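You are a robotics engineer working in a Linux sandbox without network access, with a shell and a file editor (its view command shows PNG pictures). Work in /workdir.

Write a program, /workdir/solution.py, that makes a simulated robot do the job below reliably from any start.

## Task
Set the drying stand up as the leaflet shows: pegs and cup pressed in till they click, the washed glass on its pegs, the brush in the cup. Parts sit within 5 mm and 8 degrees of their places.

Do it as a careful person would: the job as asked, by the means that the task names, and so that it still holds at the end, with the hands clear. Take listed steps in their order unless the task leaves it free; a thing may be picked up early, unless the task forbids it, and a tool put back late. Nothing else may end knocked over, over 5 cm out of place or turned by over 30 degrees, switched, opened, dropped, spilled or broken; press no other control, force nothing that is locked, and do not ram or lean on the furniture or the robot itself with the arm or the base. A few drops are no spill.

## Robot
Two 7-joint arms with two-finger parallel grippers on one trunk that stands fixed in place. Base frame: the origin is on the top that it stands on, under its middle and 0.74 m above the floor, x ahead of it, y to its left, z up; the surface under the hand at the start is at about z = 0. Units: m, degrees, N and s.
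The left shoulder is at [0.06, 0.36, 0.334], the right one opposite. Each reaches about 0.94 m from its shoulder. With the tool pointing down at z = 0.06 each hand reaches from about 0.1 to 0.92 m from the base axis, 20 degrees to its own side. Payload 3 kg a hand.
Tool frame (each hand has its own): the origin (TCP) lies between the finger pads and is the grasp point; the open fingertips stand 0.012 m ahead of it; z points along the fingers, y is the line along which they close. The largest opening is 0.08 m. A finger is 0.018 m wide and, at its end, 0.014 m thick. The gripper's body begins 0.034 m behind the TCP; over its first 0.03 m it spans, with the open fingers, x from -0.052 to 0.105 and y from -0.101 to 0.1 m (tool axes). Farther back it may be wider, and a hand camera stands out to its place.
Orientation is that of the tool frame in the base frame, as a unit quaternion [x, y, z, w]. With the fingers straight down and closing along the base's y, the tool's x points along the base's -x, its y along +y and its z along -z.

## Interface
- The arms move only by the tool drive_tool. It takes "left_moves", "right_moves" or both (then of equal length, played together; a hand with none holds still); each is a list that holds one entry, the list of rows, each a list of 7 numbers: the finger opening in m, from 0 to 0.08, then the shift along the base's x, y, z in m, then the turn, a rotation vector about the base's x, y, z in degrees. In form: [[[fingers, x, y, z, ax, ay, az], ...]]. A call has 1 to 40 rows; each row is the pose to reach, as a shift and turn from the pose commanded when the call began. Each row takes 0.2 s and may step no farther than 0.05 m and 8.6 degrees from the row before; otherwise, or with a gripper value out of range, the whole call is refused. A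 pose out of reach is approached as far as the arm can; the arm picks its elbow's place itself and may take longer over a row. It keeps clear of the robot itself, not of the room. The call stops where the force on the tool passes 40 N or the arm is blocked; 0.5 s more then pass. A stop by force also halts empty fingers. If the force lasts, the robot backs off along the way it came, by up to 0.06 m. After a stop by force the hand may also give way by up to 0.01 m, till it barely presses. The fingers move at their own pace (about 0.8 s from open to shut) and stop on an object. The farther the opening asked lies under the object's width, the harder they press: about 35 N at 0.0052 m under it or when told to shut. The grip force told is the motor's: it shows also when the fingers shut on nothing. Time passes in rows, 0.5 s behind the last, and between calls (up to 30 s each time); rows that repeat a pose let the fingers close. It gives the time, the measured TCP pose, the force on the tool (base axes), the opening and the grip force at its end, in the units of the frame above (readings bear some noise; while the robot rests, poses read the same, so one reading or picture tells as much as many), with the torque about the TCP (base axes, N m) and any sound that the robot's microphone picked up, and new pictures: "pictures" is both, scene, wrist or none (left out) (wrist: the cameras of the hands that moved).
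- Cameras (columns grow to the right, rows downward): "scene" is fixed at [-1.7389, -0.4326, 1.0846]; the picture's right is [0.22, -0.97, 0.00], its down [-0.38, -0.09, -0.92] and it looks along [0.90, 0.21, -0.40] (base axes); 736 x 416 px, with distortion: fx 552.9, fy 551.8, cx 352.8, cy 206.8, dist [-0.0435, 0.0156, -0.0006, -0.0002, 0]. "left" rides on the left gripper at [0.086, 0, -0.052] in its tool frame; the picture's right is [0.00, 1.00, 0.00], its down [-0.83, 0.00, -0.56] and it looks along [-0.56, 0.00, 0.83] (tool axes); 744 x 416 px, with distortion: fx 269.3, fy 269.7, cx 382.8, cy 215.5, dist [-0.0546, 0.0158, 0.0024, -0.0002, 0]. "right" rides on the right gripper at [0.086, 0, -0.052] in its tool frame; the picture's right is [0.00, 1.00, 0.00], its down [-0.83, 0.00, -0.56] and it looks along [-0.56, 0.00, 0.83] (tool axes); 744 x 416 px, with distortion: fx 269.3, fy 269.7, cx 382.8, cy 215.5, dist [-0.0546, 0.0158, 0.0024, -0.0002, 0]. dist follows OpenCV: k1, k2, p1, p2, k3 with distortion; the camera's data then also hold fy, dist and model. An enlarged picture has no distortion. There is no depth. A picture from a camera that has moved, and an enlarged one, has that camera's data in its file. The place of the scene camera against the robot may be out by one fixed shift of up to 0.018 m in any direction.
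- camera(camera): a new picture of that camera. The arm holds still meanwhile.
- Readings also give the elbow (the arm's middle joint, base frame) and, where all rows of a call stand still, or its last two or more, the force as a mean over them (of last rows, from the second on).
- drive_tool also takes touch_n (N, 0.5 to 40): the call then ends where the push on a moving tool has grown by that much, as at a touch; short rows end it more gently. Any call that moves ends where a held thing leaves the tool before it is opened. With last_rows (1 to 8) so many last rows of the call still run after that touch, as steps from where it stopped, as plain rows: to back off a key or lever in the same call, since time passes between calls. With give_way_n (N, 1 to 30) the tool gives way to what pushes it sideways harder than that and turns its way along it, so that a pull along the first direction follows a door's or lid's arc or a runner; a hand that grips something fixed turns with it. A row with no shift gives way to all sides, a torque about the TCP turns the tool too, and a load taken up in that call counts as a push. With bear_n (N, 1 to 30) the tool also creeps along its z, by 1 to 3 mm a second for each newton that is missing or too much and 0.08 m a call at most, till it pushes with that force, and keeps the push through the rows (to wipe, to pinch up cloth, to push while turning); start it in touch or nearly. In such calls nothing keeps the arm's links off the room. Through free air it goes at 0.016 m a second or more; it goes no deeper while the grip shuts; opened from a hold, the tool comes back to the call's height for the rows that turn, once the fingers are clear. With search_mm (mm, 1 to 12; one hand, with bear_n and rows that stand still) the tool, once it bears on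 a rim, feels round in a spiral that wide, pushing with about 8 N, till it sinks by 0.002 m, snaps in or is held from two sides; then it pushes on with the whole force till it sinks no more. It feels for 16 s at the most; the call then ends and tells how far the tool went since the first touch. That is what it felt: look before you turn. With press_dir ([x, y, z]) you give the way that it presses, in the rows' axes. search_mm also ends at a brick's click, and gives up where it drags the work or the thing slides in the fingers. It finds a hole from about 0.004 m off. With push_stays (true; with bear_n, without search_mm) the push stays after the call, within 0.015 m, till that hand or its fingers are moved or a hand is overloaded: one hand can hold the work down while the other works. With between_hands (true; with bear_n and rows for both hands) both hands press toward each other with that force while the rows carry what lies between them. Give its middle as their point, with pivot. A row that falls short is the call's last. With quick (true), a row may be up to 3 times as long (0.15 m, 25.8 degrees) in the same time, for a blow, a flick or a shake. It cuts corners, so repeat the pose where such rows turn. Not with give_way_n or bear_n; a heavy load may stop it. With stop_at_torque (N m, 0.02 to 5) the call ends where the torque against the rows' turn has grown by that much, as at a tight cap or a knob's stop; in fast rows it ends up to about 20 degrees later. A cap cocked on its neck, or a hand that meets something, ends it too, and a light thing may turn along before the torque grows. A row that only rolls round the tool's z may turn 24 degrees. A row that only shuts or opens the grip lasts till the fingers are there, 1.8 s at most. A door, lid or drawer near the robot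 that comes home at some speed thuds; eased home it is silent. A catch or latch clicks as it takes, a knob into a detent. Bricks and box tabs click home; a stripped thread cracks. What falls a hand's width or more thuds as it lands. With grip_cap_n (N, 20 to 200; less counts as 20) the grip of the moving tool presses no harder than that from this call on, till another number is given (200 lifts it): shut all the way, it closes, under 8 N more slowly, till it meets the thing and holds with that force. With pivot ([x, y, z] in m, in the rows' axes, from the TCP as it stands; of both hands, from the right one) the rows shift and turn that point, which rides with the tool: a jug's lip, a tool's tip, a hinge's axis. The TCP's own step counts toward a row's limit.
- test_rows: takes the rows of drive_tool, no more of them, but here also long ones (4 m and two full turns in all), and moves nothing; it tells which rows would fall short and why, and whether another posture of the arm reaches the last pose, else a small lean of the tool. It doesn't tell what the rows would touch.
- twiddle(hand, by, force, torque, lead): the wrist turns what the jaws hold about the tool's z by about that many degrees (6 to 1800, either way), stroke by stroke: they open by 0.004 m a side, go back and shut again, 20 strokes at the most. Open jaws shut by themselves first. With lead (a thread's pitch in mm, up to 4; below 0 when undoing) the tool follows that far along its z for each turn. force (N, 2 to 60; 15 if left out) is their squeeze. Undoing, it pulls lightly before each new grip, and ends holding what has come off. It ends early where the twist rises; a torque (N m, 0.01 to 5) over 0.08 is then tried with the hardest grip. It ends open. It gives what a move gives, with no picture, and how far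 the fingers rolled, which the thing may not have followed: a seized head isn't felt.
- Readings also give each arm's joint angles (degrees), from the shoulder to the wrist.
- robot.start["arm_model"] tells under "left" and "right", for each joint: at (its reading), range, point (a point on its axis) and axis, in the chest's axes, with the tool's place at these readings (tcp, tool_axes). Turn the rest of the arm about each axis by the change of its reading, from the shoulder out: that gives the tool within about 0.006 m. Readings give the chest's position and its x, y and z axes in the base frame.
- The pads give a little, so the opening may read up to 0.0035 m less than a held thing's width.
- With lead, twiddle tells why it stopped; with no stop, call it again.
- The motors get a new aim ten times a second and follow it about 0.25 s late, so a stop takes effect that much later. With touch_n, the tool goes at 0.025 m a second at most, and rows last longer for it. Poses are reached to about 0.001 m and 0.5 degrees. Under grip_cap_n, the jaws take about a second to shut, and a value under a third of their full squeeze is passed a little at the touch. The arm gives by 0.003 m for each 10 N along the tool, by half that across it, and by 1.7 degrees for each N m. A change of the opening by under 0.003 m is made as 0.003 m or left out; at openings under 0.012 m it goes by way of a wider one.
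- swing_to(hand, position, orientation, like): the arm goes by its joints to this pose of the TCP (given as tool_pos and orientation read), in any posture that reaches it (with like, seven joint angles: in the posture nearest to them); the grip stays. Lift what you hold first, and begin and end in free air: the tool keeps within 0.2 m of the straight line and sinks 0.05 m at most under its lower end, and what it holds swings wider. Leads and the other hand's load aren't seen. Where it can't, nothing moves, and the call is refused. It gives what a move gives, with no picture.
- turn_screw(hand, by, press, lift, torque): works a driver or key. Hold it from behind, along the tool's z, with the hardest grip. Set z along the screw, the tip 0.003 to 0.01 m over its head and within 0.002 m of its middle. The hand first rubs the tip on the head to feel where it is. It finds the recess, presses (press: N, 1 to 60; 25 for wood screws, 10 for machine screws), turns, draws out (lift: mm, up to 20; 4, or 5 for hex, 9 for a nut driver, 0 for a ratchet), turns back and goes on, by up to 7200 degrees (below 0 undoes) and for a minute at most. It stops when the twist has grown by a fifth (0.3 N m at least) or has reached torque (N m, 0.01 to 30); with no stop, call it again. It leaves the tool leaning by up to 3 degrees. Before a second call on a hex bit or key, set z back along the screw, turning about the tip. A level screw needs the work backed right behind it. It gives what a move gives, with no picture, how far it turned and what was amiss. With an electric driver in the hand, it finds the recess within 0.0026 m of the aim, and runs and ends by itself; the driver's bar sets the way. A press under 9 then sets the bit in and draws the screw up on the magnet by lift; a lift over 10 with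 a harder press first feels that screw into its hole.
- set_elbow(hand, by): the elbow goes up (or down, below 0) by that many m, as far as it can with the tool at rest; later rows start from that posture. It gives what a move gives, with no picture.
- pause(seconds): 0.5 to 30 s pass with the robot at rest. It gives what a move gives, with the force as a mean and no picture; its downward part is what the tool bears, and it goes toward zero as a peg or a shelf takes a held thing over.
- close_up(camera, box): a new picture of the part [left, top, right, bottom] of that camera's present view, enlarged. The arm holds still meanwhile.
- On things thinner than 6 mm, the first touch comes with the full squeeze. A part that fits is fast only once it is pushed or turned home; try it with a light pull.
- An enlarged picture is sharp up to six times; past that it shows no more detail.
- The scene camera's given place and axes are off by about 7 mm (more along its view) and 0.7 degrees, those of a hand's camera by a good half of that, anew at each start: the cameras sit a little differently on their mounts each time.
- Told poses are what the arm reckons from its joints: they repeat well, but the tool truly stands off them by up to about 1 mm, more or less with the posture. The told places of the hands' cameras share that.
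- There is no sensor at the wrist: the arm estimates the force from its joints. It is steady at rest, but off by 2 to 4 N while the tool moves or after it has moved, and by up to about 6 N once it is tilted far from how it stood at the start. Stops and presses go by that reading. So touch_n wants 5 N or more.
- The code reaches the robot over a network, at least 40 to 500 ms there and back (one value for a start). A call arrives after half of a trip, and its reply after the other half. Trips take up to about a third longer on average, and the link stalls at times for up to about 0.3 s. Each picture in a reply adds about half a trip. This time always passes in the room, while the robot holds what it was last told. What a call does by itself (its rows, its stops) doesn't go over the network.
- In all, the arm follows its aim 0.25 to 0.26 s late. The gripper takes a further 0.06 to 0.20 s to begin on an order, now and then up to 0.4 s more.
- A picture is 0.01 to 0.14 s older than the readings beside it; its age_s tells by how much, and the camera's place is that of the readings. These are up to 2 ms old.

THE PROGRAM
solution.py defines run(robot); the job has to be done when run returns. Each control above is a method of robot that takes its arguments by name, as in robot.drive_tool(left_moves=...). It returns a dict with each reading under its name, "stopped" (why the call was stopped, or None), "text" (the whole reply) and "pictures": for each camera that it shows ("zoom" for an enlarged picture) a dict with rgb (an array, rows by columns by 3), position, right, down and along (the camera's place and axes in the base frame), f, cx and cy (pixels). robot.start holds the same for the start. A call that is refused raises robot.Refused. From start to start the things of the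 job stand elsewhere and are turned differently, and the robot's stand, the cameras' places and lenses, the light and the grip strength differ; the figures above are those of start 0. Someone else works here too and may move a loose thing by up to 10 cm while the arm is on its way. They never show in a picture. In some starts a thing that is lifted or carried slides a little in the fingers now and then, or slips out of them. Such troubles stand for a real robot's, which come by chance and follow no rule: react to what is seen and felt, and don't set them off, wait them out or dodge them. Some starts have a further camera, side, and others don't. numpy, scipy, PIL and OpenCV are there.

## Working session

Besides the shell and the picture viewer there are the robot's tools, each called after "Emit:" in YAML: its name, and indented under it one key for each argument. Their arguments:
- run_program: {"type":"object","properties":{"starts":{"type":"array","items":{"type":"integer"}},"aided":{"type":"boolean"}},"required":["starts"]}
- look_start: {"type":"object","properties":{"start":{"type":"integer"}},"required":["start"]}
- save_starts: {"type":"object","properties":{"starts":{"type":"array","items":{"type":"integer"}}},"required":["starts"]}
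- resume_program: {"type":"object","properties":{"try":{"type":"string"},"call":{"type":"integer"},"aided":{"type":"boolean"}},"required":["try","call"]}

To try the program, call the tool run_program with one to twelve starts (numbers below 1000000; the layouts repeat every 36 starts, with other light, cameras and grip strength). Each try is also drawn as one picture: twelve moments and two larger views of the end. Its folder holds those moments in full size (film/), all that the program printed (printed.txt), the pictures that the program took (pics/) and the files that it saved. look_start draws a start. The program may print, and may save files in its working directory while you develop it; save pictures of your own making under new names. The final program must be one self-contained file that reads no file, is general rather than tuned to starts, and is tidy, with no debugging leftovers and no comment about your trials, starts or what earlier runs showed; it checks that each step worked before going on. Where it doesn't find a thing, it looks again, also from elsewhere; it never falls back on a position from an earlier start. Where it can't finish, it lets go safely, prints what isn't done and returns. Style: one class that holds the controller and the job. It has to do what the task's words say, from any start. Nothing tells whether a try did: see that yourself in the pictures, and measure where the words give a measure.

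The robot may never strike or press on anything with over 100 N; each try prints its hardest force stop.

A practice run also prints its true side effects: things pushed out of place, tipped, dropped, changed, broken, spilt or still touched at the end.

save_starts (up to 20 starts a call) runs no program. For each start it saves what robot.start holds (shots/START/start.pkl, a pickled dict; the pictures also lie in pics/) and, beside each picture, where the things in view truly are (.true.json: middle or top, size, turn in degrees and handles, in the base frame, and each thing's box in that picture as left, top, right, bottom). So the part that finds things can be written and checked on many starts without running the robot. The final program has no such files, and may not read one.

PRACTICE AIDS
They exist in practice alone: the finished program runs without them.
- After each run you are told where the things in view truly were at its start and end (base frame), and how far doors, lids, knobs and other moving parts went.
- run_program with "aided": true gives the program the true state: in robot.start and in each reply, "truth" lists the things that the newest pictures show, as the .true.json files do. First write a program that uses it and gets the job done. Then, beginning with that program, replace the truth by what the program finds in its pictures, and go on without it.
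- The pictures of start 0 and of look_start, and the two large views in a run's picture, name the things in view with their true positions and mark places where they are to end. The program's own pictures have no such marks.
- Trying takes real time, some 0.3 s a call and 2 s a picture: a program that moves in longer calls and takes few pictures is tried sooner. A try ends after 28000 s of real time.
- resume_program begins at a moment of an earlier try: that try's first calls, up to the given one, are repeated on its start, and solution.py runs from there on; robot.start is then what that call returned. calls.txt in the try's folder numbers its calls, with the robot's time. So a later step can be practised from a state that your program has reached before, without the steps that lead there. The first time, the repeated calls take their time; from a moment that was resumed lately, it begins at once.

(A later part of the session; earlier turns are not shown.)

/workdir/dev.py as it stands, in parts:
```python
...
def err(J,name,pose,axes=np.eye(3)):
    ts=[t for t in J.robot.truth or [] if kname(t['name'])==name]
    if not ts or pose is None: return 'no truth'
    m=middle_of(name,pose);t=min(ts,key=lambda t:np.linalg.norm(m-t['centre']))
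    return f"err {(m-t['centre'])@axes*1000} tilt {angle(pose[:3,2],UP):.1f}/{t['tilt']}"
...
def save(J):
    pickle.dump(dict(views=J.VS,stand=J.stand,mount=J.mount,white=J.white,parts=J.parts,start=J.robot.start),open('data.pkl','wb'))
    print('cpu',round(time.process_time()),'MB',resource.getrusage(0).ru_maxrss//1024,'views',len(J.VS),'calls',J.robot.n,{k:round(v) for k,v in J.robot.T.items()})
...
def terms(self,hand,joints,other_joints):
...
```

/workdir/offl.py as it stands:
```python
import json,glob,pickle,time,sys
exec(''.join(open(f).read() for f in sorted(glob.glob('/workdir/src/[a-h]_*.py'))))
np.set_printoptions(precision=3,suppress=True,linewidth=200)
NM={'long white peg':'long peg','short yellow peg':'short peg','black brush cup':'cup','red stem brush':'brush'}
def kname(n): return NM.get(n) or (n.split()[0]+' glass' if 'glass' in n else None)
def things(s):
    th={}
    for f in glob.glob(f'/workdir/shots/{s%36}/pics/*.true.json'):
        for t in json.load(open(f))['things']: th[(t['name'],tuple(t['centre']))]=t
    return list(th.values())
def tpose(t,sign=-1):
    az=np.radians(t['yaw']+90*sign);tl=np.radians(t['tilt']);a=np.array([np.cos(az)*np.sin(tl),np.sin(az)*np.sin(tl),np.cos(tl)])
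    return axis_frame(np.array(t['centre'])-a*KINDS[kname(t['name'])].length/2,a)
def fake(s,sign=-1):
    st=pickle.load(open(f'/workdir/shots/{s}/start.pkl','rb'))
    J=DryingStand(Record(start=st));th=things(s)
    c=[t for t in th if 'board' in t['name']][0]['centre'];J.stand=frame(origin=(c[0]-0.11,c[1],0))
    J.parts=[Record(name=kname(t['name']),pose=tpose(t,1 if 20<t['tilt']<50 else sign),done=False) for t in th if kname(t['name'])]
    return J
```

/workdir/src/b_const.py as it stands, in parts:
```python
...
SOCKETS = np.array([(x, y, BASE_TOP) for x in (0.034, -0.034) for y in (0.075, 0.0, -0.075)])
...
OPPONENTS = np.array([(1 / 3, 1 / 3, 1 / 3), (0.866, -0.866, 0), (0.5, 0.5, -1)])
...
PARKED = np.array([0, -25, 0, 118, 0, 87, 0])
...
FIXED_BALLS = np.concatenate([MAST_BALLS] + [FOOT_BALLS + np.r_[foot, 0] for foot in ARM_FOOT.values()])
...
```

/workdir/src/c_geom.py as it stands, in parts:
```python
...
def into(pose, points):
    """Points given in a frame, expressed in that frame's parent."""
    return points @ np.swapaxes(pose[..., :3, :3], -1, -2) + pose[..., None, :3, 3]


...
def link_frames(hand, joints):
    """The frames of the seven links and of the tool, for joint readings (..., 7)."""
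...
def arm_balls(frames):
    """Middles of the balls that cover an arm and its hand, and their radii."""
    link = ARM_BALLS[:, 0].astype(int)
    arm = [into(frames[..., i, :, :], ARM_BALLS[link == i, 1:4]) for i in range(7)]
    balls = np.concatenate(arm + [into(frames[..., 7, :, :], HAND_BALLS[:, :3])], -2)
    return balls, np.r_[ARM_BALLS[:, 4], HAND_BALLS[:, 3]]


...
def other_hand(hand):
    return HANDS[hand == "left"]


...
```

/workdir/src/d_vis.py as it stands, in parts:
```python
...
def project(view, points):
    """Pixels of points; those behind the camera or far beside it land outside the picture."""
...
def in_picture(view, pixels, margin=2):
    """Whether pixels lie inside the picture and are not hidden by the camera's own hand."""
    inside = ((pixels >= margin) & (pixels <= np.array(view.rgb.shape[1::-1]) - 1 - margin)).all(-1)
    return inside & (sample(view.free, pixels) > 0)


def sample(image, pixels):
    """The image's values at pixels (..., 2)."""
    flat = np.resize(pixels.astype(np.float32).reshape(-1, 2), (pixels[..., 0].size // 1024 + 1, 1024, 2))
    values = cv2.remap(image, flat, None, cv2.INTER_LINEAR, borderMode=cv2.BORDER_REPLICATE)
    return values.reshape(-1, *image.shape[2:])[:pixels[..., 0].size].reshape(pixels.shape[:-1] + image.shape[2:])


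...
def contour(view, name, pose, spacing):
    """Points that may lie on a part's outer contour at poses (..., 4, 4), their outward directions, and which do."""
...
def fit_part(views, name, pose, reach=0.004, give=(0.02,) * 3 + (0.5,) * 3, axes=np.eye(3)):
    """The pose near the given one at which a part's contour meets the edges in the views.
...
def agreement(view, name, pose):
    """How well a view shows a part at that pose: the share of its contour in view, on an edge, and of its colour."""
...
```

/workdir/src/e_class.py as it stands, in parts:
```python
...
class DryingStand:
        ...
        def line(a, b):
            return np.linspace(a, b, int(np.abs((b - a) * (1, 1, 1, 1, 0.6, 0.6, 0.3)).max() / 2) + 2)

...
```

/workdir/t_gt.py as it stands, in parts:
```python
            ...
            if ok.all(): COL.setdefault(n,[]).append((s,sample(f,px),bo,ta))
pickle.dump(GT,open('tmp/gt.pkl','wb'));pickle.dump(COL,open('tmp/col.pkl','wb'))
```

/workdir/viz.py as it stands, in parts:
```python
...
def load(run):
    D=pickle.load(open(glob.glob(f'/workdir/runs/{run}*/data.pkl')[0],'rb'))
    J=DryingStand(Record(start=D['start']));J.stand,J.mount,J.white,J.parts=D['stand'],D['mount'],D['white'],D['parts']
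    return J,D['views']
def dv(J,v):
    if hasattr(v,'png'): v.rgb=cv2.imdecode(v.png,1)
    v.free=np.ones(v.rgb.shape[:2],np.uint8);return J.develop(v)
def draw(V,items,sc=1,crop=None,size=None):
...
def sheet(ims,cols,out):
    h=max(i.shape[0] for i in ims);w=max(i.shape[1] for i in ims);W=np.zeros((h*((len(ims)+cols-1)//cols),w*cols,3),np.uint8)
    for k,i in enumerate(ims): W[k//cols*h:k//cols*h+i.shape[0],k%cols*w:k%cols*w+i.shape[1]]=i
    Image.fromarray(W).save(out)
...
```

```bash
cd /workdir && grep -v '^$' runs/018_start30/printed.txt | grep -v REFUSED | cut -c1-230 | awk -F'[][]' '($2>=58 && $2<=66)||($2>=164 && $2<=170)||($2>=285 && $2<=447)'
```

```text
[58]   sits True e0.98 apart 0.5 err [-0.2  0.  -1.1] tilt 0.1/0
[58] step ===== long peg 2 cpu 17 real 147
[58] take left  final=False w=0.038 h=0.017 lean=-105 skew=0 cost=5.8 open=0.054 shift=[ 0.  0. 65.] at [433.4 187.8  33. ]
[62] close_on left e0.96 err [-0.2  0.1 -0.7] tilt 102.2/102
   [64] drive left [7] [442.7 173.   40. ] F [-0.4, 2.3, -0.5] w 0.0545 0.1 stops so far: 1, the hardest at 40 N | the force on the tool passed its limit at 40 N (the readings are from after the stop)
[65]  SETBACK the left hand did not get hold of the long peg
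[66] survey 
[164]   sits True e0.86 apart 0.8 err [ 0.  -0.1 -0.5] tilt 0.8/0
[164] step ===== short peg 3 cpu 56 real 476
[164] take left  final=False w=0.038 h=0.020 lean=-75 skew=0 cost=6.1 open=0.054 shift=[ 1.  16.8 62.8] at [380.6 347.4  28.8]
[168]  SETBACK the short peg is no longer where it was
[169] survey 
[289] put right cost 0.3
[296]  SETBACK the short peg has slid in the right hand
[297] put right cost 0.3
[299]   check_load right e0.96 err [-0.3 -0.7  1.2] tilt 0.1/1 foot [-2.7 -0.1 49. ] axis [ -1.9  -0.1 -57.3]
[299]   sight [0.3 0.5 0. ] axis [0. 0.]
[301]   check_load right e0.95 err [ 0.7 -0.2  1.1] tilt 0.2/1 foot [-2.5 -0.1 49.2] axis [ -2.   -0.1 -57.3]
   [303] drive right [30, 4] [325.4 -75.3  54.2] F [-1.4, -0.7, 2.1] w 0.0065 25.4 the right tool went since the first touch: [0.0004, -0.0008, -0.0237] | heard: snap | stops so far: 1, the hardest at 40 N | it sank and bears agai
[306]   sits True e0.97 apart 0.4 err [ 0.5  0.5 -1. ] tilt 0.4/0
[306] step ===== green glass 0 cpu 118 real 926
[306] take right  final=True w=0.016 h=0.073 lean=0 skew=0 cost=0.2 open=0.032 shift=[-0.3 -0.1 65. ] at [ 424.5 -158.8   10.4]
[310] close_on right e0.69 err [ 0.2  0.4 -0.5] tilt 0.5/0
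[314] put right cost 0.2
[317]   check_load right e0.81 err [-0.9 -0.5 -0.3] tilt 0.3/1 foot [-0.1 -0.5 72.1] axis [  0.1   0.1 -57.3]
[317]   sight [ 0.4  0.8 -0.1] axis [-0.1 -0.3]
[319]   check_load right e0.80 err [-0.5 -0.7 -0.1] tilt 0.3/1 foot [-0.4 -0.2 71.9] axis [  0.3  -0.  -57.3]
   [321] drive right [5] [388.6  77.7 112.9] F [0.0, 1.3, 2.4] w 0.015 17.3 stops so far: 1, the hardest at 40 N | 
[324]   sits True e0.92 apart 0.8 err [ 0.5  0.1 -0.1] tilt 0.1/0
[324] step ===== blue glass 2 cpu 127 real 980
[324] take left  final=LIFT w=0.022 h=0.020 lean=-105 skew=-20 cost=7.6 open=0.058 shift=[21.4 -4.4 61.2] at [ 200.  -250.4   15.1]
[329]  SETBACK the left arm cannot go on: it found no way there; nothing moved
[330] take right  final=LIFT w=0.022 h=0.020 lean=-105 skew=-20 cost=9.2 open=0.058 shift=[21.4 -4.4 61.2] at [ 200.  -250.4   15.1]
[333]  SETBACK the right arm has no free route
[334] take left  final=LIFT w=0.022 h=0.020 lean=-105 skew=-20 cost=9.6 open=0.058 shift=[21.4 -4.4 61.2] at [ 200.  -250.4   15.1]
[338]  SETBACK the left arm cannot go on: it found no way there; nothing moved
[339] take right  final=LIFT w=0.022 h=0.020 lean=-105 skew=-20 cost=11.2 open=0.058 shift=[21.4 -4.4 61.2] at [ 200.  -250.4   15.1]
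[342]  SETBACK the right arm has no free route
[343] take left  final=LIFT w=0.022 h=0.020 lean=-105 skew=-20 cost=11.6 open=0.058 shift=[21.4 -4.4 61.2] at [ 200.  -250.4   15.1]
[348] close_on left e0.86 err [ 0.7 -0.4 -0.6] tilt 94.5/95
[352] hand_over 
[356]   check_load left e0.83 err [-0.4 -0.8  0.7] tilt 74.9/75 foot [22.4 -0.2  3.9] axis [-55.4   0.2  14.7]
[359] close_on right e0.65 err [-0.6 -0.9 -0.2] tilt 74.9/75
[364] put right cost 0.2
[368]   check_load right e0.83 err [ 0.2 -0.3 -0.4] tilt 0.1/1 foot [ 0.   0.  81.9] axis [  0.1  -0.2 -57.3]
[368]   sight [ 0.8  0.7 -0. ] axis [0.2 0.1]
[372]  SETBACK the blue glass has slid in the right hand
[373] put right cost 0.2
[375]   check_load right e0.82 err [ 2.5 -0.2 -2.3] tilt 0.2/3 foot [ 0.7 -0.  79.9] axis [  2.2   0.  -57.3]
[375]   sight [0.5 0.8 0. ] axis [ 0.1 -0.2]
[377]   check_load right e0.86 err [ 2.2  0.4 -2. ] tilt 0.2/3 foot [ 0.7 -0.1 80. ] axis [  2.1  -0.  -57.3]
   [379] drive right [5] [390.4 -69.  123.5] F [0.1, -0.7, 1.2] w 0.0165 18.2 stops so far: 1, the hardest at 40 N | 
[382]   sits True e0.90 apart 0.9 err [-0.2 -0.4  0. ] tilt 0.2/1
[382] step ===== brush 1 cpu 202 real 1230
[382] take left  final=True w=0.014 h=0.110 lean=0 skew=0 cost=0.3 open=0.030 shift=[ 0. -0. 65.] at [ 275.6 -187.7   10.6]
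[387] close_on left e0.71 err [ 1.   0.3 -0.8] tilt 1.2/0
[391] put left cost 0.2
[396]  SETBACK the brush has slid in the left hand
[397] put left cost 0.2
[399]   check_load left e0.95 err [ 1.5  0.3 -0.5] tilt 0.2/1 foot [ -1.3   0.5 108.9] axis [  2.6  -0.2 -57.2]
[399]   sight [0.6 0.1 0. ] axis [-0.3 -0.5]
[401]   check_load left e0.95 err [ 1.2  0.6 -0.4] tilt 0.5/1 foot [ -0.9   0.2 108.9] axis [  2.4  -0.  -57.2]
   [403] drive left [5] [389.4  -2.4 145.1] F [-0.5, 1.1, 1.4] w 0.0115 25.9 stops so far: 1, the hardest at 40 N | 
[406]   sits True e0.73 apart 1.7 err [ 0.4  0.4 -0.4] tilt 0.8/0
[406] step ===== orange glass 3 cpu 207 real 1281
[406] take right  final=True w=0.0145 h=0.043 lean=15 skew=0 cost=0.5 open=0.030 shift=[-0.1  0.2 65. ] at [ 421.  -319.1    9.7]
[410] close_on right e0.78 err [ 0.7  0.1 -1.4] tilt 0.7/0
[414] put right cost 0.5
[418]   check_load right e0.83 err [-0.8 -0.4  1.8] tilt 0.2/0 foot [-10.6   0.3  41.8] axis [ 14.8  -0.1 -55.4]
[418]   sight [-0.2  0.3 -0.1] axis [0.  0.2]
[420]   check_load right e0.96 err [-0.3 -0.4  1.3] tilt 0.3/0 foot [-10.4   0.4  41.9] axis [ 14.7  -0.2 -55.4]
   [422] drive right [5] [319.8  77.9  82.4] F [0.1, 0.3, 0.4] w 0.014 19.8 stops so far: 1, the hardest at 40 N | 
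[425]   sits True e0.96 apart 0.6 err [ 0.3 -0.2 -0.1] tilt 0.4/0
[425] step ===== purple glass 4 cpu 210 real 1321
[425] take left  final=True w=0.015 h=0.043 lean=0 skew=0 cost=0.4 open=0.031 shift=[ 0.2 -0.6 65. ] at [ 332.2 -193.6    9.4]
[431] close_on left e0.71 err [ 0.7  0.3 -1.6] tilt 3.9/0
[435] put left cost 1.2
[438]   check_load left e0.88 err [0.1 0.1 1. ] tilt 0.2/4 foot [ 0.2 -0.2 42.2] axis [  0.    0.1 -57.3]
[438]   sight [ 0.3 -0.2 -0.2] axis [-0.2 -0.1]
[441]   check_load left e0.88 err [ 2.  -0.1 -1.1] tilt 0.4/4 foot [ 2.1 -0.4 39.7] axis [ -0.4  -0.1 -57.3]
   [443] drive left [5] [323.1   2.1  88.8] F [1.5, 0.3, 2.1] w 0.0138 19.1 stops so far: 1, the hardest at 40 N | 
   [444] drive left [8, 4] [322.2   2.5  82.6] F [1.1, 0.3, 2.3] w 0.0138 19.6 the left tool went since the first touch: [-0.001, 0.0007, -0.0054] | stops so far: 1, the hardest at 40 N | it sank and bears again, or is held from t
[447]   sits True e0.93 apart 1.2 err [ 0.2  0.1 -0.2] tilt 0.1/0
[447] step ===== pink glass 5 cpu 216 real 1376
[447] take right  final=True w=0.0145 h=0.040 lean=0 skew=0 cost=0.6 open=0.030 shift=[ 0.  0. 65.] at [ 532.5 -359.9    7.3]
```

```bash
cd /workdir && ls runs/018_start4 runs/018_start4/pics | head -20; sed -n 224,234p runs/018_start4/calls.txt | cut -c1-400; du -sh runs; df -h . | tail -1
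```

```text
runs/018_start4:
calls.txt
data.pkl
film
film.png
pics
printed.txt
solution.py

runs/018_start4/pics:
000_left.json
000_left.png
000_right.json
000_right.png
000_scene.json
000_scene.png
000_side.json
000_side.png
006_left.json
006_left.png
224 484.2 s swing_to
225 492.2 s swing_to
226 494.1 s swing_to
227 495.8 s swing_to
228 497.2 s swing_to
229 499.2 s pause
230 501.1 s drive_tool
231 503.2 s swing_to
232 504.8 s swing_to
233 507.0 s pause
234 509.3 s drive_tool
1.4G	runs
/dev/vda        252G  3.0G   79G   4% /
```

```bash
cd /workdir && python - <<'E'
from offl import *
import collections
T=collections.defaultdict(list)
for s in range(36):
    for t in things(s):
        n=kname(t['name'])
        if n: T[n].append(int(t['tilt']))
for n in T: print(n,sorted(collections.Counter(T[n]).items()))
E
```

```text
green glass [(0, 36)]
blue glass [(0, 34), (95, 1)]
orange glass [(0, 31), (90, 3), (103, 1)]
purple glass [(0, 30), (90, 5)]
pink glass [(0, 30), (25, 1), (29, 1), (30, 1), (106, 3)]
brush [(0, 36)]
long peg [(86, 2), (87, 1), (93, 11), (96, 1), (98, 1), (101, 1), (102, 50), (111, 3)]
short peg [(42, 1), (43, 5), (88, 1), (89, 1), (90, 88), (113, 4), (114, 8)]
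cup [(63, 1), (64, 1), (73, 1), (74, 1), (90, 30), (91, 2)]
```

```bash
cd /workdir && cat > t_ref.py <<'E'
from offl import *
exec(open('dev.py').read().split('def terms')[1].join(['def terms','']))
np.set_printoptions(precision=0,suppress=True)
Q=[('left',[67.7,58,13.7,59.6,4.2,63,-91.9]),('left',[65.5,54.7,14.8,61.8,-5.9,66,-112.9]),('left',[65.1,51.3,13.1,73.6,-13,55.6,-69.3]),('left',[61.4,52,18,73.6,-17.5,56.6,-107.8]),
('left',[-71.2,30.9,103.5,167.1,-58.3,36,-63]),('left',[-73,36.1,106.3,166.7,-57.6,41.7,-62.5]),('left',[40,42.3,35.4,109.2,21.9,53.8,53.2]),('left',[55.4,38,21.3,105,-6.6,45.7,-103.1]),('left',[124.7,-1.9,-74.3,165.2,-125.3,-12.2,-9.3]),('left',[93.8,2,-44.8,153,-84.2,18.8,7.2])]
for h,q in Q:
    q=np.array([q]);F=link_frames(h,q)[0]
    b,r=arm_balls(F);ob,orr=arm_balls(link_frames(other_hand(h),PARKED))
    d=np.linalg.norm(b[:,None]-ob,axis=-1)-r[:,None]-orr;i,j=np.unravel_index(d.argmin(),d.shape)
    f=np.linalg.norm(b[8:,None]-FIXED_BALLS[:,:3],axis=-1)-r[8:,None]-FIXED_BALLS[:,3];k,l=np.unravel_index(f.argmin(),f.shape)
    print(q[0],'tcp',F[7,:3,3]*1000,'elbow',F[3,:3,3]*1000,terms(None,h,q,PARKED)[0],'other',i,j,'fixed',k+8,l)
print(link_frames('right',PARKED)[:,:3,3]*1000)
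E
python t_ref.py
```

```text
[ 68.  58.  14.  60.   4.  63. -92.] tcp [ 211. -406.  136.] elbow [160.  65. 433.] [ 30.  63.  53. 333. 153.] other 28 1 fixed 34 28
[  66.   55.   15.   62.   -6.   66. -113.] tcp [ 248. -385.  155.] elbow [167.  75. 452.] [ 71.  79.  73. 338. 148.] other 33 1 fixed 33 28
[ 65.  51.  13.  74. -13.  56. -69.] tcp [ 264. -363.  118.] elbow [168.  83. 469.] [ 59.  71.  79. 336. 170.] other 24 6 fixed 28 28
[  61.   52.   18.   74.  -18.   57. -108.] tcp [ 267. -360.  117.] elbow [180.  87. 467.] [ 63.  78.  83. 339. 154.] other 24 6 fixed 33 28
[-71.  31. 104. 167. -58.  36. -63.] tcp [271. 128. 122.] elbow [183. 472. 615.] [122. 352. 349.  66. 182.] other 38 6 fixed 28 21
[-73.  36. 106. 167. -58.  42. -62.] tcp [270. 126. 137.] elbow [185. 497. 603.] [127. 350. 345.  69. 181.] other 31 6 fixed 28 21
[ 40.  42.  35. 109.  22.  54.  53.] tcp [ 132. -215.   87.] elbow [230. 155. 522.] [  9. 110.  39. 263. 157.] other 28 0 fixed 28 28
[  55.   38.   21.  105.   -7.   46. -103.] tcp [ 202. -247.   83.] elbow [180. 133. 536.] [ 29.  73.  56. 296. 160.] other 31 0 fixed 31 28
[ 125.   -2.  -74.  165. -125.  -12.   -9.] tcp [124. 105. 109.] elbow [119. 305. 651.] [ 39. 293. 268.  44. 160.] other 31 6 fixed 35 2
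[ 94.   2. -45. 153. -84.  19.   7.] tcp [333.  29. 135.] elbow [113. 287. 648.] [140. 249. 298. 166. 179.] other 25 6 fixed 28 2
[[  60. -360.  334.]
 [  60. -360.  334.]
 [ -74. -360.  620.]
 [   1. -360.  655.]
 [ 389. -360.  718.]
 [ 389. -360.  718.]
 [ 477. -360.  718.]
 [ 477. -360.  511.]]
```

View /workdir/runs/018_start26/film.png

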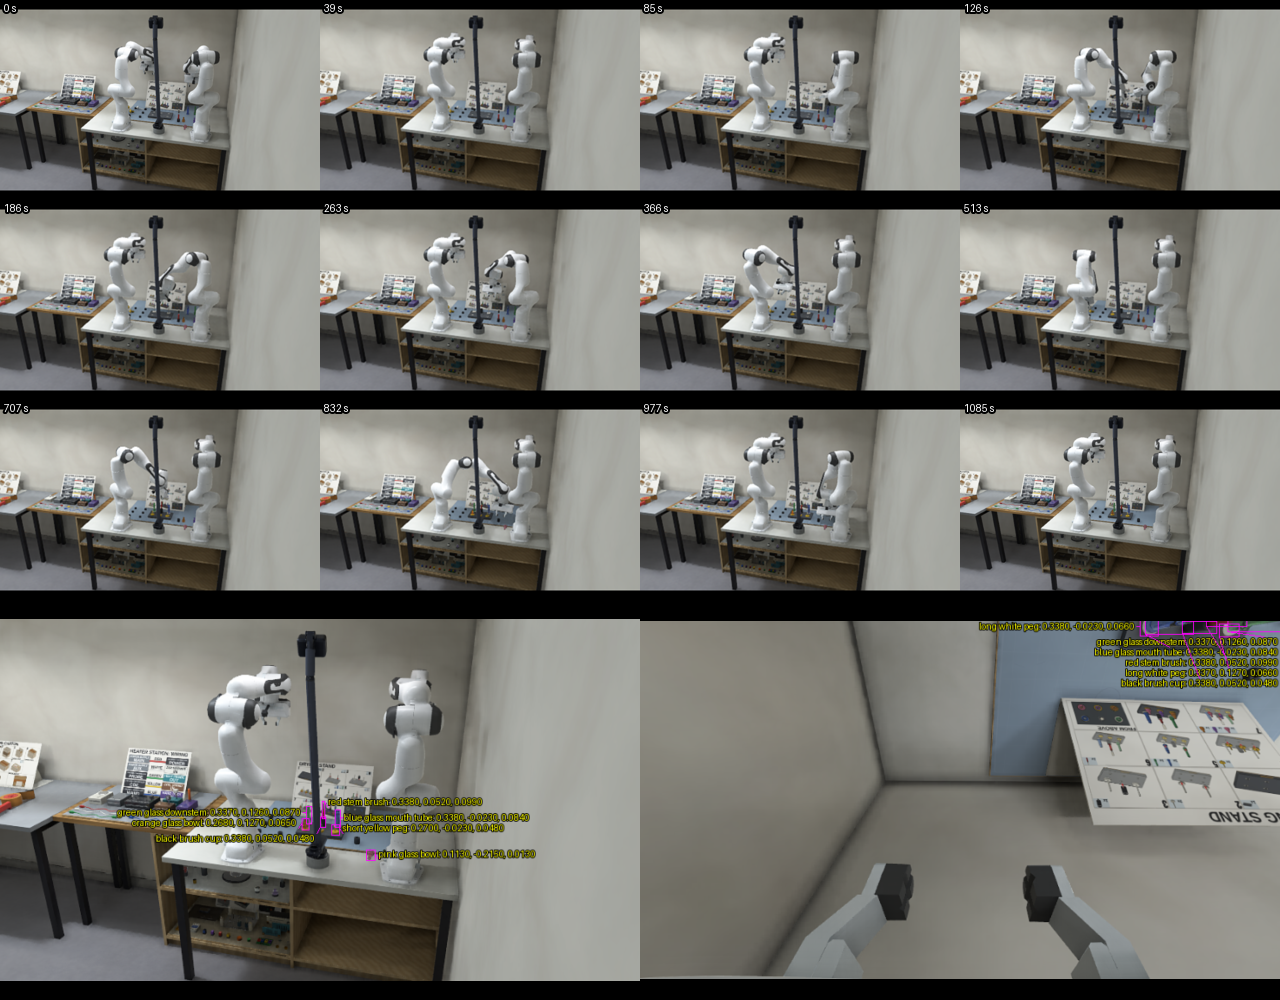

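```bash
cd /workdir && grep -v '^$' runs/018_start26/printed.txt | grep -v REFUSED | cut -c1-230 | awk -F'[][]' '($2>=464 && $2<=525)'; grep -v '^$' runs/018_start0/printed.txt | cut -c1-230 | awk -F'[][]' '($2>=100 && $2<=152)||($2>=316 && $2<=321)'; python viz.py 018_start26 127 477 520 263
```

```text
[464]   sits True e0.92 apart 0.4 err [-0.5  0.5 -0. ] tilt 0.9/1
[464] step ===== pink glass 5 cpu 177 real 1243
[464] take left  final=False w=0.035 h=0.002 lean=150 skew=0 cost=7.7 open=0.051 shift=[-0. -0. 65.] at [ 134.7 -215.2   20.1]
[472]  SETBACK the left arm cannot go on: it found no way there; nothing moved
[473] take right  final=False w=0.035 h=0.002 lean=150 skew=0 cost=9.5 open=0.051 shift=[40.6 -1.5 50.8] at [ 134.7 -215.2   20.1]
[478] close_on right e0.82 err [0.1 0.6 0.6] tilt 105.2/106
[481]  SETBACK the right hand did not get hold of the pink glass
[482] survey 
[491]   survey 
[491] take left  final=False w=0.035 h=0.002 lean=150 skew=0 cost=9.8 open=0.051 shift=[-0. -0. 65.] at [ 134.  -214.7   19.4]
[499]  SETBACK the left arm cannot go on: it found no way there; nothing moved
[500] take right  final=False w=0.035 h=0.002 lean=150 skew=0 cost=11.6 open=0.051 shift=[40.6 -1.4 50.8] at [ 134.  -214.7   19.4]
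[505] close_on right e0.87 err [0.2 0.3 0.2] tilt 105.1/106
[508]  SETBACK the right hand did not get hold of the pink glass
[509] survey 
[518]   survey 
[518] take left  final=False w=0.035 h=0.002 lean=150 skew=0 cost=11.9 open=0.051 shift=[21.5 -0.9 61.4] at [ 134.3 -215.    19.3]
[521] close_on left e0.87 err [-0.3  0.4  0. ] tilt 105.1/106
[524]  SETBACK the left hand did not get hold of the pink glass
[525] survey 
[101] close_on left e0.45 err [-0.4  0.   0. ] tilt 54.8/55
[106] put left cost 0.2
[110]   check_load left e0.88 err [0.3 1.7 0.4] tilt 0.2/0 foot [ 0.2  0.7 75.7] axis [ -0.3  -0.1 -57.3]
[110]   sight [ 0.5 -0.   0. ] axis [0. 0.]
[112]   check_load left e0.93 err [0.3 1.7 0.2] tilt 0.3/0 foot [ 0.3  0.7 75.5] axis [ -0.3  -0.1 -57.3]
   [114] drive left [30, 4] [340.  -23.8  93.3] F [-1.2, 0.4, 1.7] w 0.0063 34.8 the left tool went since the first touch: [-0.0002, -0.0006, -0.0087] | heard: snap | it sank and bears again, or is held from two sides
[117]   sits True e0.94 apart 1.1 err [ 1.9  0.9 -1. ] tilt 0.6/1
[117] step ===== cup 1 cpu 40 real 313
[117] take left  final=False w=0.027 h=0.023 lean=90 skew=0 cost=18.2 open=0.031 shift=[ -8.  -25.5  59.3] at [122.7 240.   12.8]
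[124] close_on left e0.62 err [ 0.8 -0.6 -0.9] tilt 90.6/90
[128] hand_over 
   [129] REFUSED swing_to it found no way there; nothing moved [ 91.  -26.2 -70.7 166.4 -96.5  -8.5  -2.9]
   [130] REFUSED swing_to it found no way there; nothing moved [ 124.7   -1.9  -74.3  165.2 -125.3  -12.2   -9.3]
   [132] REFUSED swing_to it found no way there; nothing moved [ 124.7   -1.9  -74.3  165.2 -125.3  -12.2   -9.3]
   [134] REFUSED swing_to it found no way there; nothing moved [ 124.7   -1.9  -74.3  165.2 -125.3  -12.2   -9.3]
[134]  SETBACK the left arm cannot go on: it found no way there; nothing moved
[135] hand_over 
   [136] swing left [] [110.  123.5  92.5] F [-0.2, -1.4, 0.9] w 0.0256 34.8 stops so far: 1 | stopped (left hand): the arm was blocked (arm near the robot's body)
[136]  SETBACK the left arm was stopped: stopped (left hand): the arm was blocked (arm near the robot's body); the commanded pose is now the measured one
[137] hand_over 
   [138] REFUSED swing_to it found no way there; nothing moved [ 93.8   2.  -44.8 153.  -84.2  18.8   7.2]
[146]   check_load left e0.97 err [-0.6 -0.1 -0.1] tilt 34.9/35 foot [-23.9  -0.3   8. ] axis [57.3  0.1  0.1]
[147]  SETBACK the right arm has no free route
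[148] hand_over 
[150]   check_load left e0.93 err [-0.2 -1.1 -0.1] tilt 35.0/35 foot [-24.1  -0.5   7.6] axis [57.3  0.2  0.2]
[317]   sits True e0.60 apart 1.3 err [ 0.6  1.2 -0.4] tilt 0.2/0
[317] step ===== orange glass 3 cpu 203 real 1086
[317] take left  final=True w=0.0145 h=0.043 lean=0 skew=0 cost=0.4 open=0.030 shift=[-0.  0. 65.] at [ 282.8 -226.5   10.5]
[320]  SETBACK the orange glass is no longer where it was
[321] survey Traceback (most recent call last):
  File "/workdir/viz.py", line 28, in <module>
    i=[k for k,v in enumerate(VS) if v.call==int(c)][0];v=dv(J,VS[i])
      ~~~~~~~~~~~~~~~~~~~~~~~~~~~~~~~~~~~~~~~~~~~~~~^^^
IndexError: list index out of range
```

View /workdir/tmp/v.png

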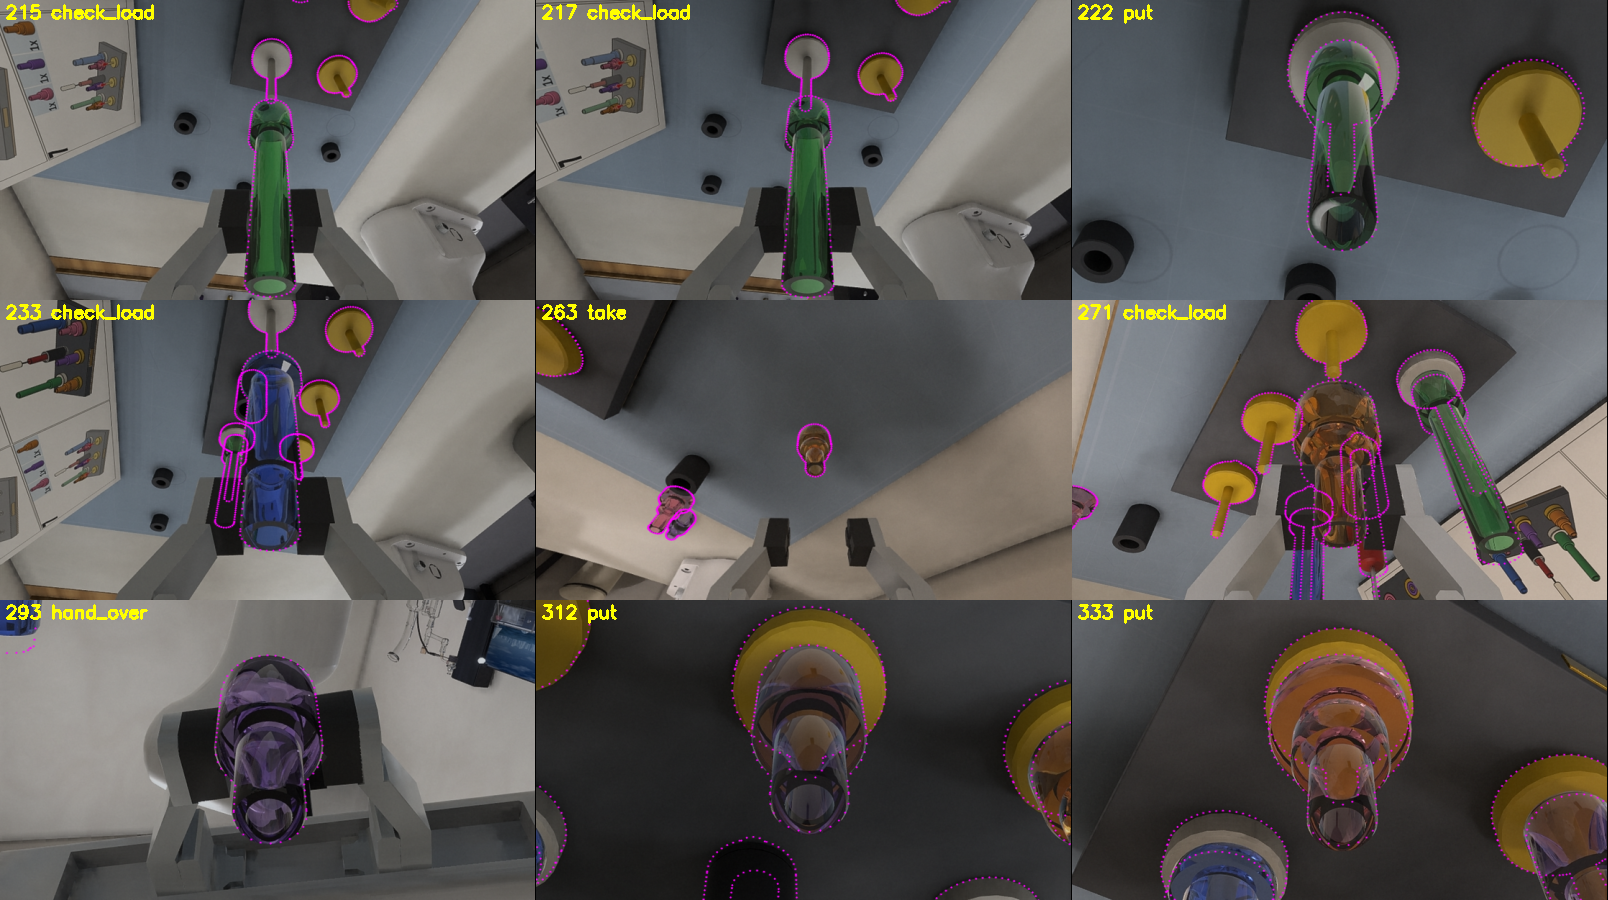

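```bash
cd /workdir && cat > viz2.py <<'E'
from viz import *
ims=[];cache={}
for a in sys.argv[1:]:
    run,cs=a.split(':')
    J,VS=load(run)
    for c in cs.split(','):
        i=[k for k,v in enumerate(VS) if v.call<=int(c)][-1];v=dv(J,VS[i])
        parts=VS[i+1].parts if i+1<len(VS) else [(p.name,p.pose,p.done) for p in J.parts]
        im=draw(v,[(n,p,(255,0,255)) for n,p,d in parts])
        im=cv2.resize(im,(int(im.shape[1]*330/im.shape[0]),330),interpolation=cv2.INTER_AREA)
        cv2.putText(im,f'{run[-2:]} {v.call} {v.caller}',(5,18),0,0.6,(255,255,0),2);ims.append(im)
sheet(ims,3 if len(ims)>4 else 2 if len(ims)>1 else 1,'tmp/v.png')
E
python viz2.py 018_start26:127,478 018_start0:320 018_start2:243 018_start30:168,441 018_start3/:169,215,224
```

```text
Traceback (most recent call last):
  File "/workdir/viz2.py", line 5, in <module>
    J,VS=load(run)
         ~~~~^^^^^
  File "/workdir/viz.py", line 4, in load
    D=pickle.load(open(glob.glob(f'/workdir/runs/{run}*/data.pkl')[0],'rb'))
                       ~~~~~~~~~~~~~~~~~~~~~~~~~~~~~~~~~~~~~~~~~~~^^^
IndexError: list index out of range
```

```bash
cd /workdir && sed -i "s#D=pickle.load(open(glob.glob(f'/workdir/runs/{run}\*/data.pkl')\[0\],'rb'))#D=pickle.load(open(sorted(glob.glob(f'/workdir/runs/{run}*/data.pkl'),key=len)[0],'rb'))#" viz.py && python viz2.py 018_start26:127,478 018_start0:320 018_start2:243 018_start30:168,441 018_start3:169,215,224
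```

```text
(no output)
```

View /workdir/tmp/v.png

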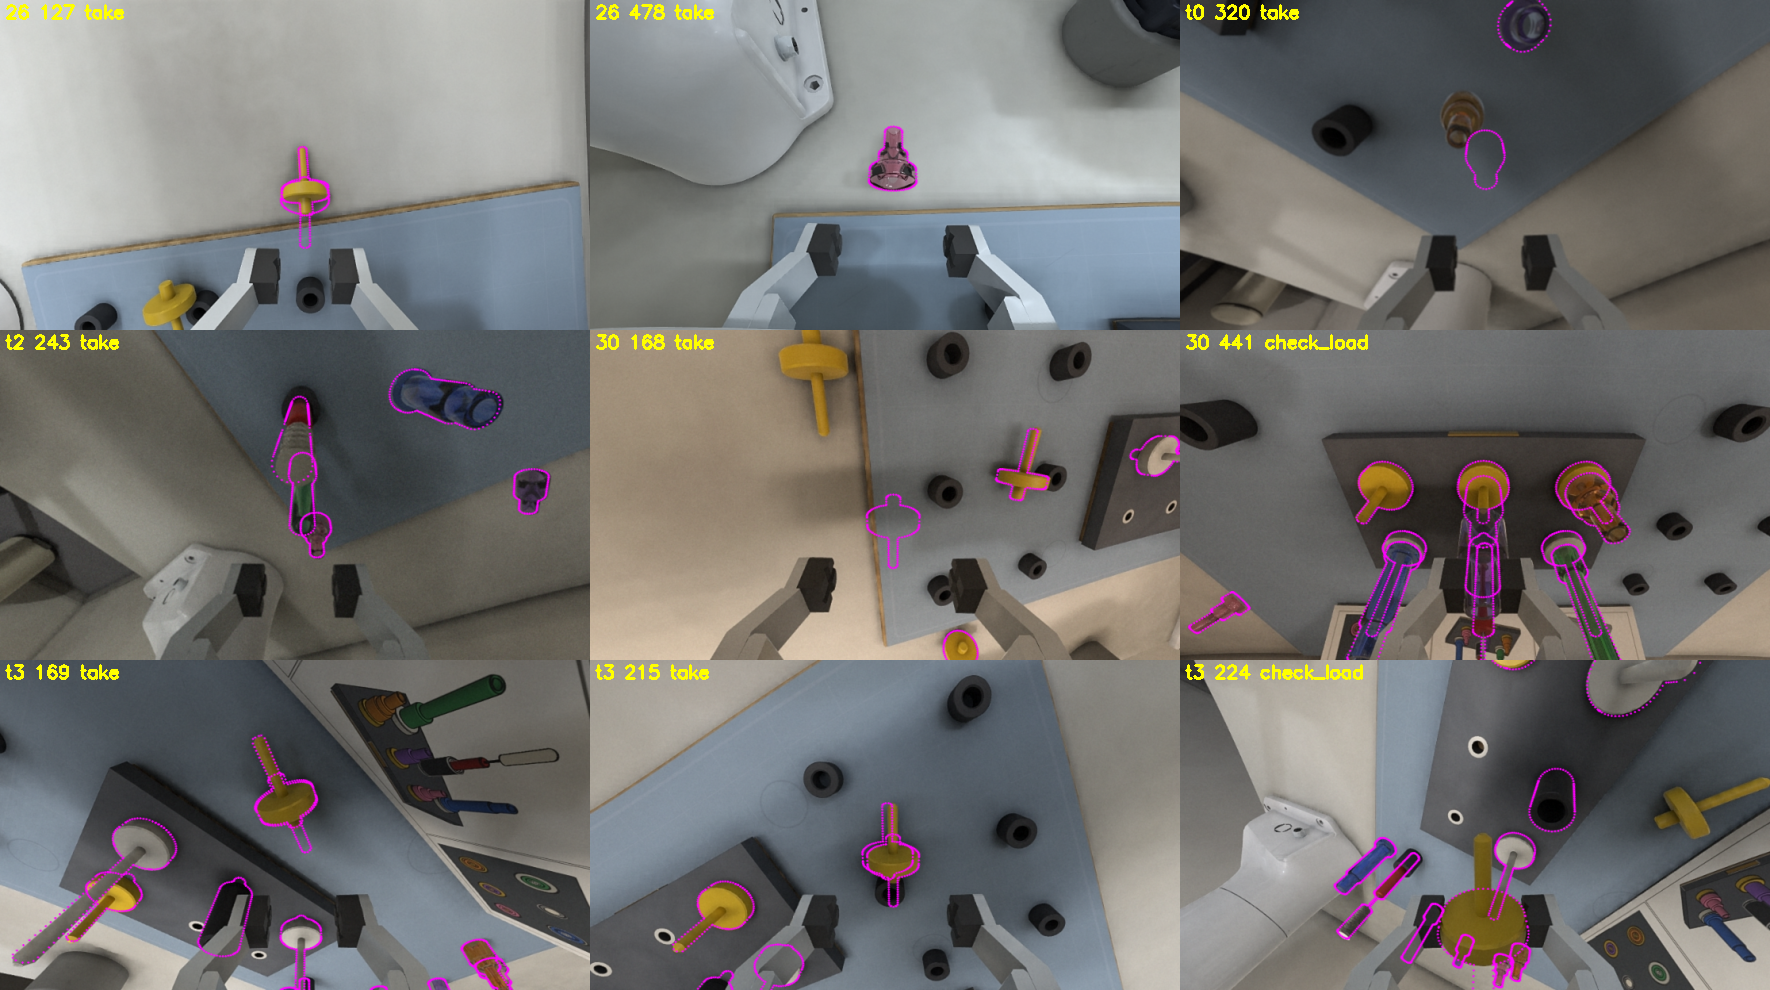

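```bash
cd /workdir && cat > t_moves.py <<'E'
from viz import *
np.set_printoptions(precision=0,suppress=True)
for run in sys.argv[1:]:
    J,VS=load(run);known=[];print('==',run)
    for v in VS:
        for t in v.truth or []:
            n=t['name'];c=np.array(t['centre'])
            k=kname(n)
            if k and (c[2]>0.11 or np.linalg.norm(into(J.stand,SOCKETS)[:,:2]-c[:2],axis=1).min()<0.012 or any(l and l[0]==k for l in v.held.values())): continue
            m=[e for e in known if e[0]==n and np.linalg.norm(e[1]-c)<0.004]
            if m: m[0][3]=v.call
            else: known.append([n,c,v.call,v.call,t['tilt'],v.caller])
    cnt={'long peg':2,'short peg':3}
    for n in set(e[0] for e in known):
        es=[e for e in known if e[0]==n]
        if len(es)>cnt.get(kname(n),1): print(n,*[f"\n    {e[1]*1000} tilt {e[4]} calls {e[2]}-{e[3]} {e[5]}" for e in es])
E
python t_moves.py 018_start0 018_start2 018_start3 018_start4 018_start26 018_start30 017_start1 017_start2 017_start4; grep -v '^$' runs/018_start4/printed.txt | grep -v REFUSED| cut -c1-230 | awk -F'[][]' '($2>=256 && $2<=296)'
```

```text
== 018_start0
   [256] drive left [5] [ 389.  -173.9  100.5] F [2.0, -0.9, 0.5] w 0.0206 21.2 
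[259]   sits True e0.89 apart 0.7 err [-0.6 -1.1  0.1] tilt 0.2/0
[259] step ===== brush 1 cpu 101 real 859
[259] take left  final=True w=0.014 h=0.110 lean=0 skew=0 cost=0.5 open=0.030 shift=[-0.  0. 65.] at [ 274.7 -288.4   10.2]
[262] close_on left e0.65 err [-0.7 -0.2 -1.1] tilt 1.6/0
   [266] drive left [] [ 273.4 -289.   182. ] F [0.5, -1.1, -0.6] w 0.0 27.2 the held thing left the tool
[266]  SETBACK the brush has left the left hand
[267] survey 
[278]   find brush [0.45]
[278]   find pink glass []Traceback (most recent call last):
  File "/workdir/t_moves.py", line 12, in <module>
    else: known.append([n,c,v.call,v.call,t['tilt'],v.caller])
                                          ~^^^^^^^^
KeyError: 'tilt'
```

```bash
cd /workdir && sed -i "s/t\['tilt'\]/t.get('tilt')/" t_moves.py && python t_moves.py 018_start0 018_start2 018_start3 018_start4 018_start26 018_start30 017_start1 017_start2 017_start4
```

```text
== 018_start0
orange glass bowl 
    [ 281. -226.   35.] tilt 0 calls 5-317 view_from 
    [ 295. -183.   35.] tilt 0 calls 320-320 take 
    [ 304. -153.   35.] tilt 0 calls 325-362 view_from
== 018_start2
== 018_start3
== 018_start4
== 018_start26
short yellow peg 
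    [429. 451.  14.] tilt 114 calls 5-263 view_from 
    [143.  41.  24.] tilt 43 calls 5-167 view_from 
    [306. 356.  30.] tilt 90 calls 5-340 view_from 
    [406. 465.  14.] tilt 114 calls 273-310 view_from
== 018_start30
short yellow peg 
    [392. 233.  30.] tilt 90 calls 5-273 view_from 
    [167. 272.  14.] tilt 113 calls 5-241 view_from 
    [351. 349.  30.] tilt 90 calls 5-134 view_from 
    [453. 388.  19.] tilt 91 calls 137-210 take
== 017_start1
== 017_start2
== 017_start4
```

```bash
cd /workdir && cat ds.py t_find.py; ls runs/*/data.pkl | tr '\n' ' '; cat t_plan.py
```

```text
import pickle,glob,numpy as np
def load(s):
    f=glob.glob(f'/workdir/runs/00[89]_start{s}/data.pkl')[0]
    return pickle.load(open(f,'rb'))
SETS=[17,24,3,6,10,27,30,35]
from viz import *
GT=pickle.load(open('tmp/gt.pkl','rb'))
for s in [int(a) for a in sys.argv[1:]] or SETS:
    d=load(s);J=DryingStand(Record(start={}));J.stand=CAL[s]['stand'];t0=time.time()
    VS=[getview(s,v) for v in d['views'] if v['tag'][:3] in('fir','sur') or v['tag'] in('cal0','cal1','cal2')];out=[]
    for n in KINDS:
        G=[p for m,p in GT[s] if m==n];t=time.time();F=J.find(VS,n,len(G))
        for sc,p in F:
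            g=min(G,key=lambda g:np.linalg.norm(g[:3,3]-p[:3,3]));e=np.linalg.norm(middle_of(n,g)-middle_of(n,p))*1000;a=angle(g[:3,2],p[:3,2])
            out.append(f'{n[:3]} {sc:.2f}'+(f' !!{e:.0f}mm {a:.0f}d gt{likeness(VS,n,g):.2f}' if e>2 or a>4 else ''))
        if len(F)<len(G): out.append(f'{n} MISSING {[round(likeness(VS,n,g),2) for g in G]}')
    print(s,round(time.time()-t0,1),' | '.join(out))
runs/008_start17/data.pkl runs/008_start24/data.pkl runs/009_start10/data.pkl runs/009_start27/data.pkl runs/009_start3/data.pkl runs/009_start30/data.pkl runs/009_start35/data.pkl runs/009_start6/data.pkl runs/010_start36/data.pkl runs/010_start37/data.pkl runs/010_start38/data.pkl runs/011_start1/data.pkl runs/012_start1/data.pkl runs/012_start2/data.pkl runs/017_start1/data.pkl runs/017_start2/data.pkl runs/017_start4/data.pkl runs/018_start0/data.pkl runs/018_start2/data.pkl runs/018_start26/data.pkl runs/018_start3/data.pkl runs/018_start30/data.pkl runs/018_start4/data.pkl from offl import *
def desc(st):
    g=st.grip;lean=round((np.degrees(np.arctan2(-g.pose[0,2],-g.pose[2,2]))))
    return f"{st.hand[0]}{'P' if abs(g.pose[2,1])>0.9 else ''}{'D' if getattr(st,'final',0) else ''} w{g.width*1000:.0f} h{g.pose[2,3]*1000:.0f} l{lean} s{g.skew} o{(st.opening-g.span)*1000:.0f}:{st.cost:.1f}"
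if __name__=='__main__':
  for arg in sys.argv[1:]:
    s,_,only=arg.partition(':');s=int(s)
    J=fake(s);out=[];t0=time.time()
    for n,k in STEPS:
        pl=J.place(n,k);P=[p for p in J.parts if p.name==n and not p.done]
        if not P: J.filled[k]=Record(name=n,pose=pl.pose,done=True);J.parts.append(J.filled[k]);continue
        p=P[0]
        if not only or n[:3] in only:
          ok=[x for x in [(J.plan_take(p,pl),p) for p in P] if x[0]]
          if ok:
            st,p=min(ok,key=lambda x:x[0].cost)
            if st.cost>8: out.append(f"{n[:3]} {desc(st)};")
          else:
            st=J.plan_lift(p);out.append(f'{n[:3]}@{p.pose[:3,3]} '+('LIFT '+desc(st) if st else 'NONE')+';')
        p.done=True;p.pose=pl.pose;J.filled[k]=p
    print(s,round(time.time()-t0),' '.join(out),flush=True)
```

```bash
cd /workdir && cat > sets.py <<'E'
from viz import *
import itertools
def rounds(run):
    "groups of consecutive survey views with the true loose parts"
    J,VS=load(run);out=[]
    for key,g in itertools.groupby(VS,key=lambda v:v.caller=='view_from'):
        g=list(g)
        if not key: continue
        th={}
        for v in g:
            for t in v.truth or []:
                if kname(t['name']): th[(t['name'],tuple(np.round(t['centre'],2)))]=t
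        ts=[]
        for t in list(th.values())[::-1]:
            if all(t['name']!=u['name'] or np.linalg.norm(np.subtract(t['centre'],u['centre']))>0.005 for u in ts) and np.linalg.norm(into(J.stand,SOCKETS)[:,:2]-t['centre'][:2],axis=1).min()>0.008: ts.append(t)
        out.append((g,ts))
    return J,out
def truepose(views,t):
    n=kname(t['name']);best=None
    for sign in (1,-1) if t['tilt']>3 else (1,):
        p=tpose(t,sign);p=fit_part(views,n,p,0.003,(0.0015,)*3+(0.02,)*3)
        a=np.array([agreement(v,n,p) for v in views]);e=a[:,0]**2@a[:,1]/max((a[:,0]**2).sum(),1e-6)
        if best is None or e>best[0]: best=e,p
    return best[1]
RUNS=[r.split('/')[-2] for r in sorted(glob.glob('/workdir/runs/0[1-9]*/data.pkl'))]
E
cat > t_col.py <<'E'
from sets import *
np.set_printoptions(precision=2,suppress=True)
import collections
R=collections.defaultdict(list)
for run in RUNS:
    try: J,rs=rounds(run)
    except Exception as e: print(run,'skip',repr(e)[:60]);continue
    if not rs or not rs[0][1]: print(run,'no truth');continue
    g,ts=rs[0];V=[dv(J,v) for v in g]
    for t in ts:
        n=kname(t['name'])
        if 'glass' not in n and n!='brush': continue
        p=truepose(V,t)
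        for v in V:
            pts,o,sh=contour(v,n,p,0.002);ok=sh&in_picture(v,project(v,pts),4)
            if ok.sum()<0.9*sh.sum() or ok.sum()<8: continue
            im=v.rgb*J.white[v.hand]
            i=sample(np.float32(im),project(v,pts[ok]-0.003*o[ok]));e=sample(np.float32(im),project(v,pts[ok]+0.004*o[ok]))
            r=np.log((i.mean(0)+3)/(e.mean(0)+3))@OPPONENTS.T
            R[n].append((*agreement(v,n,p)[1:],*r,np.linalg.norm(v.pose[:3,3]-p[:3,3]),*(i.mean(0)@OPPONENTS.T/i.mean())[1:],*(e.mean(0)@OPPONENTS.T/e.mean())[1:]))
pickle.dump(dict(R),open('tmp/col.pkl','wb'))
im=np.full((700,1400,3),255,np.uint8)
C={'green glass':(0,160,0),'blue glass':(0,0,255),'orange glass':(255,128,0),'purple glass':(100,0,160),'pink glass':(255,80,200),'brush':(200,0,0)}
for k in (0,1): cv2.line(im,(350+700*k,0),(350+700*k,700),(0,0,0));
cv2.line(im,(0,350),(1400,350),(0,0,0))
for n,a in R.items():
    a=np.array(a);print(n,len(a),'edged',np.percentile(a[:,0],[5,25,50,75]),'col',np.percentile(a[:,1],[5,25,50,75]),'light',np.percentile(a[:,2],[5,50,95]))
    for r in a:
        cv2.circle(im,(int(350+r[4]*300),int(350-r[3]*300)),2,C[n],-1);cv2.circle(im,(int(1050+r[7]*300),int(350-r[6]*300)),2,C[n],-1);cv2.circle(im,(int(1050+r[9]*300),int(350-r[8]*300)),1,(90,90,90),-1)
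Image.fromarray(im).save('tmp/v.png')
E
OPENBLAS_NUM_THREADS=1 python t_col.py
```

```text
010_start36 skip AttributeError("'types.SimpleNamespace' object has no attrib
010_start37 skip AttributeError("'types.SimpleNamespace' object has no attrib
010_start38 skip AttributeError("'types.SimpleNamespace' object has no attrib
brush 65 edged [0.13 0.57 0.61 0.64] col [0.13 0.25 0.34 0.39] light [-0.56 -0.23  0.12]
pink glass 76 edged [0.26 0.59 0.74 0.83] col [0.03 0.2  0.38 0.74] light [-0.46 -0.29 -0.12]
purple glass 59 edged [0.38 0.6  0.72 0.78] col [0.4  0.66 0.76 0.88] light [-0.54 -0.41 -0.27]
orange glass 58 edged [0.55 0.64 0.74 0.78] col [0.08 0.15 0.27 0.47] light [-0.47 -0.35 -0.19]
blue glass 54 edged [0.2  0.57 0.75 0.8 ] col [0.23 0.55 0.64 0.71] light [-0.56 -0.37 -0.16]
green glass 52 edged [0.19 0.5  0.66 0.78] col [0.21 0.47 0.67 0.85] light [-0.58 -0.43 -0.25]
```

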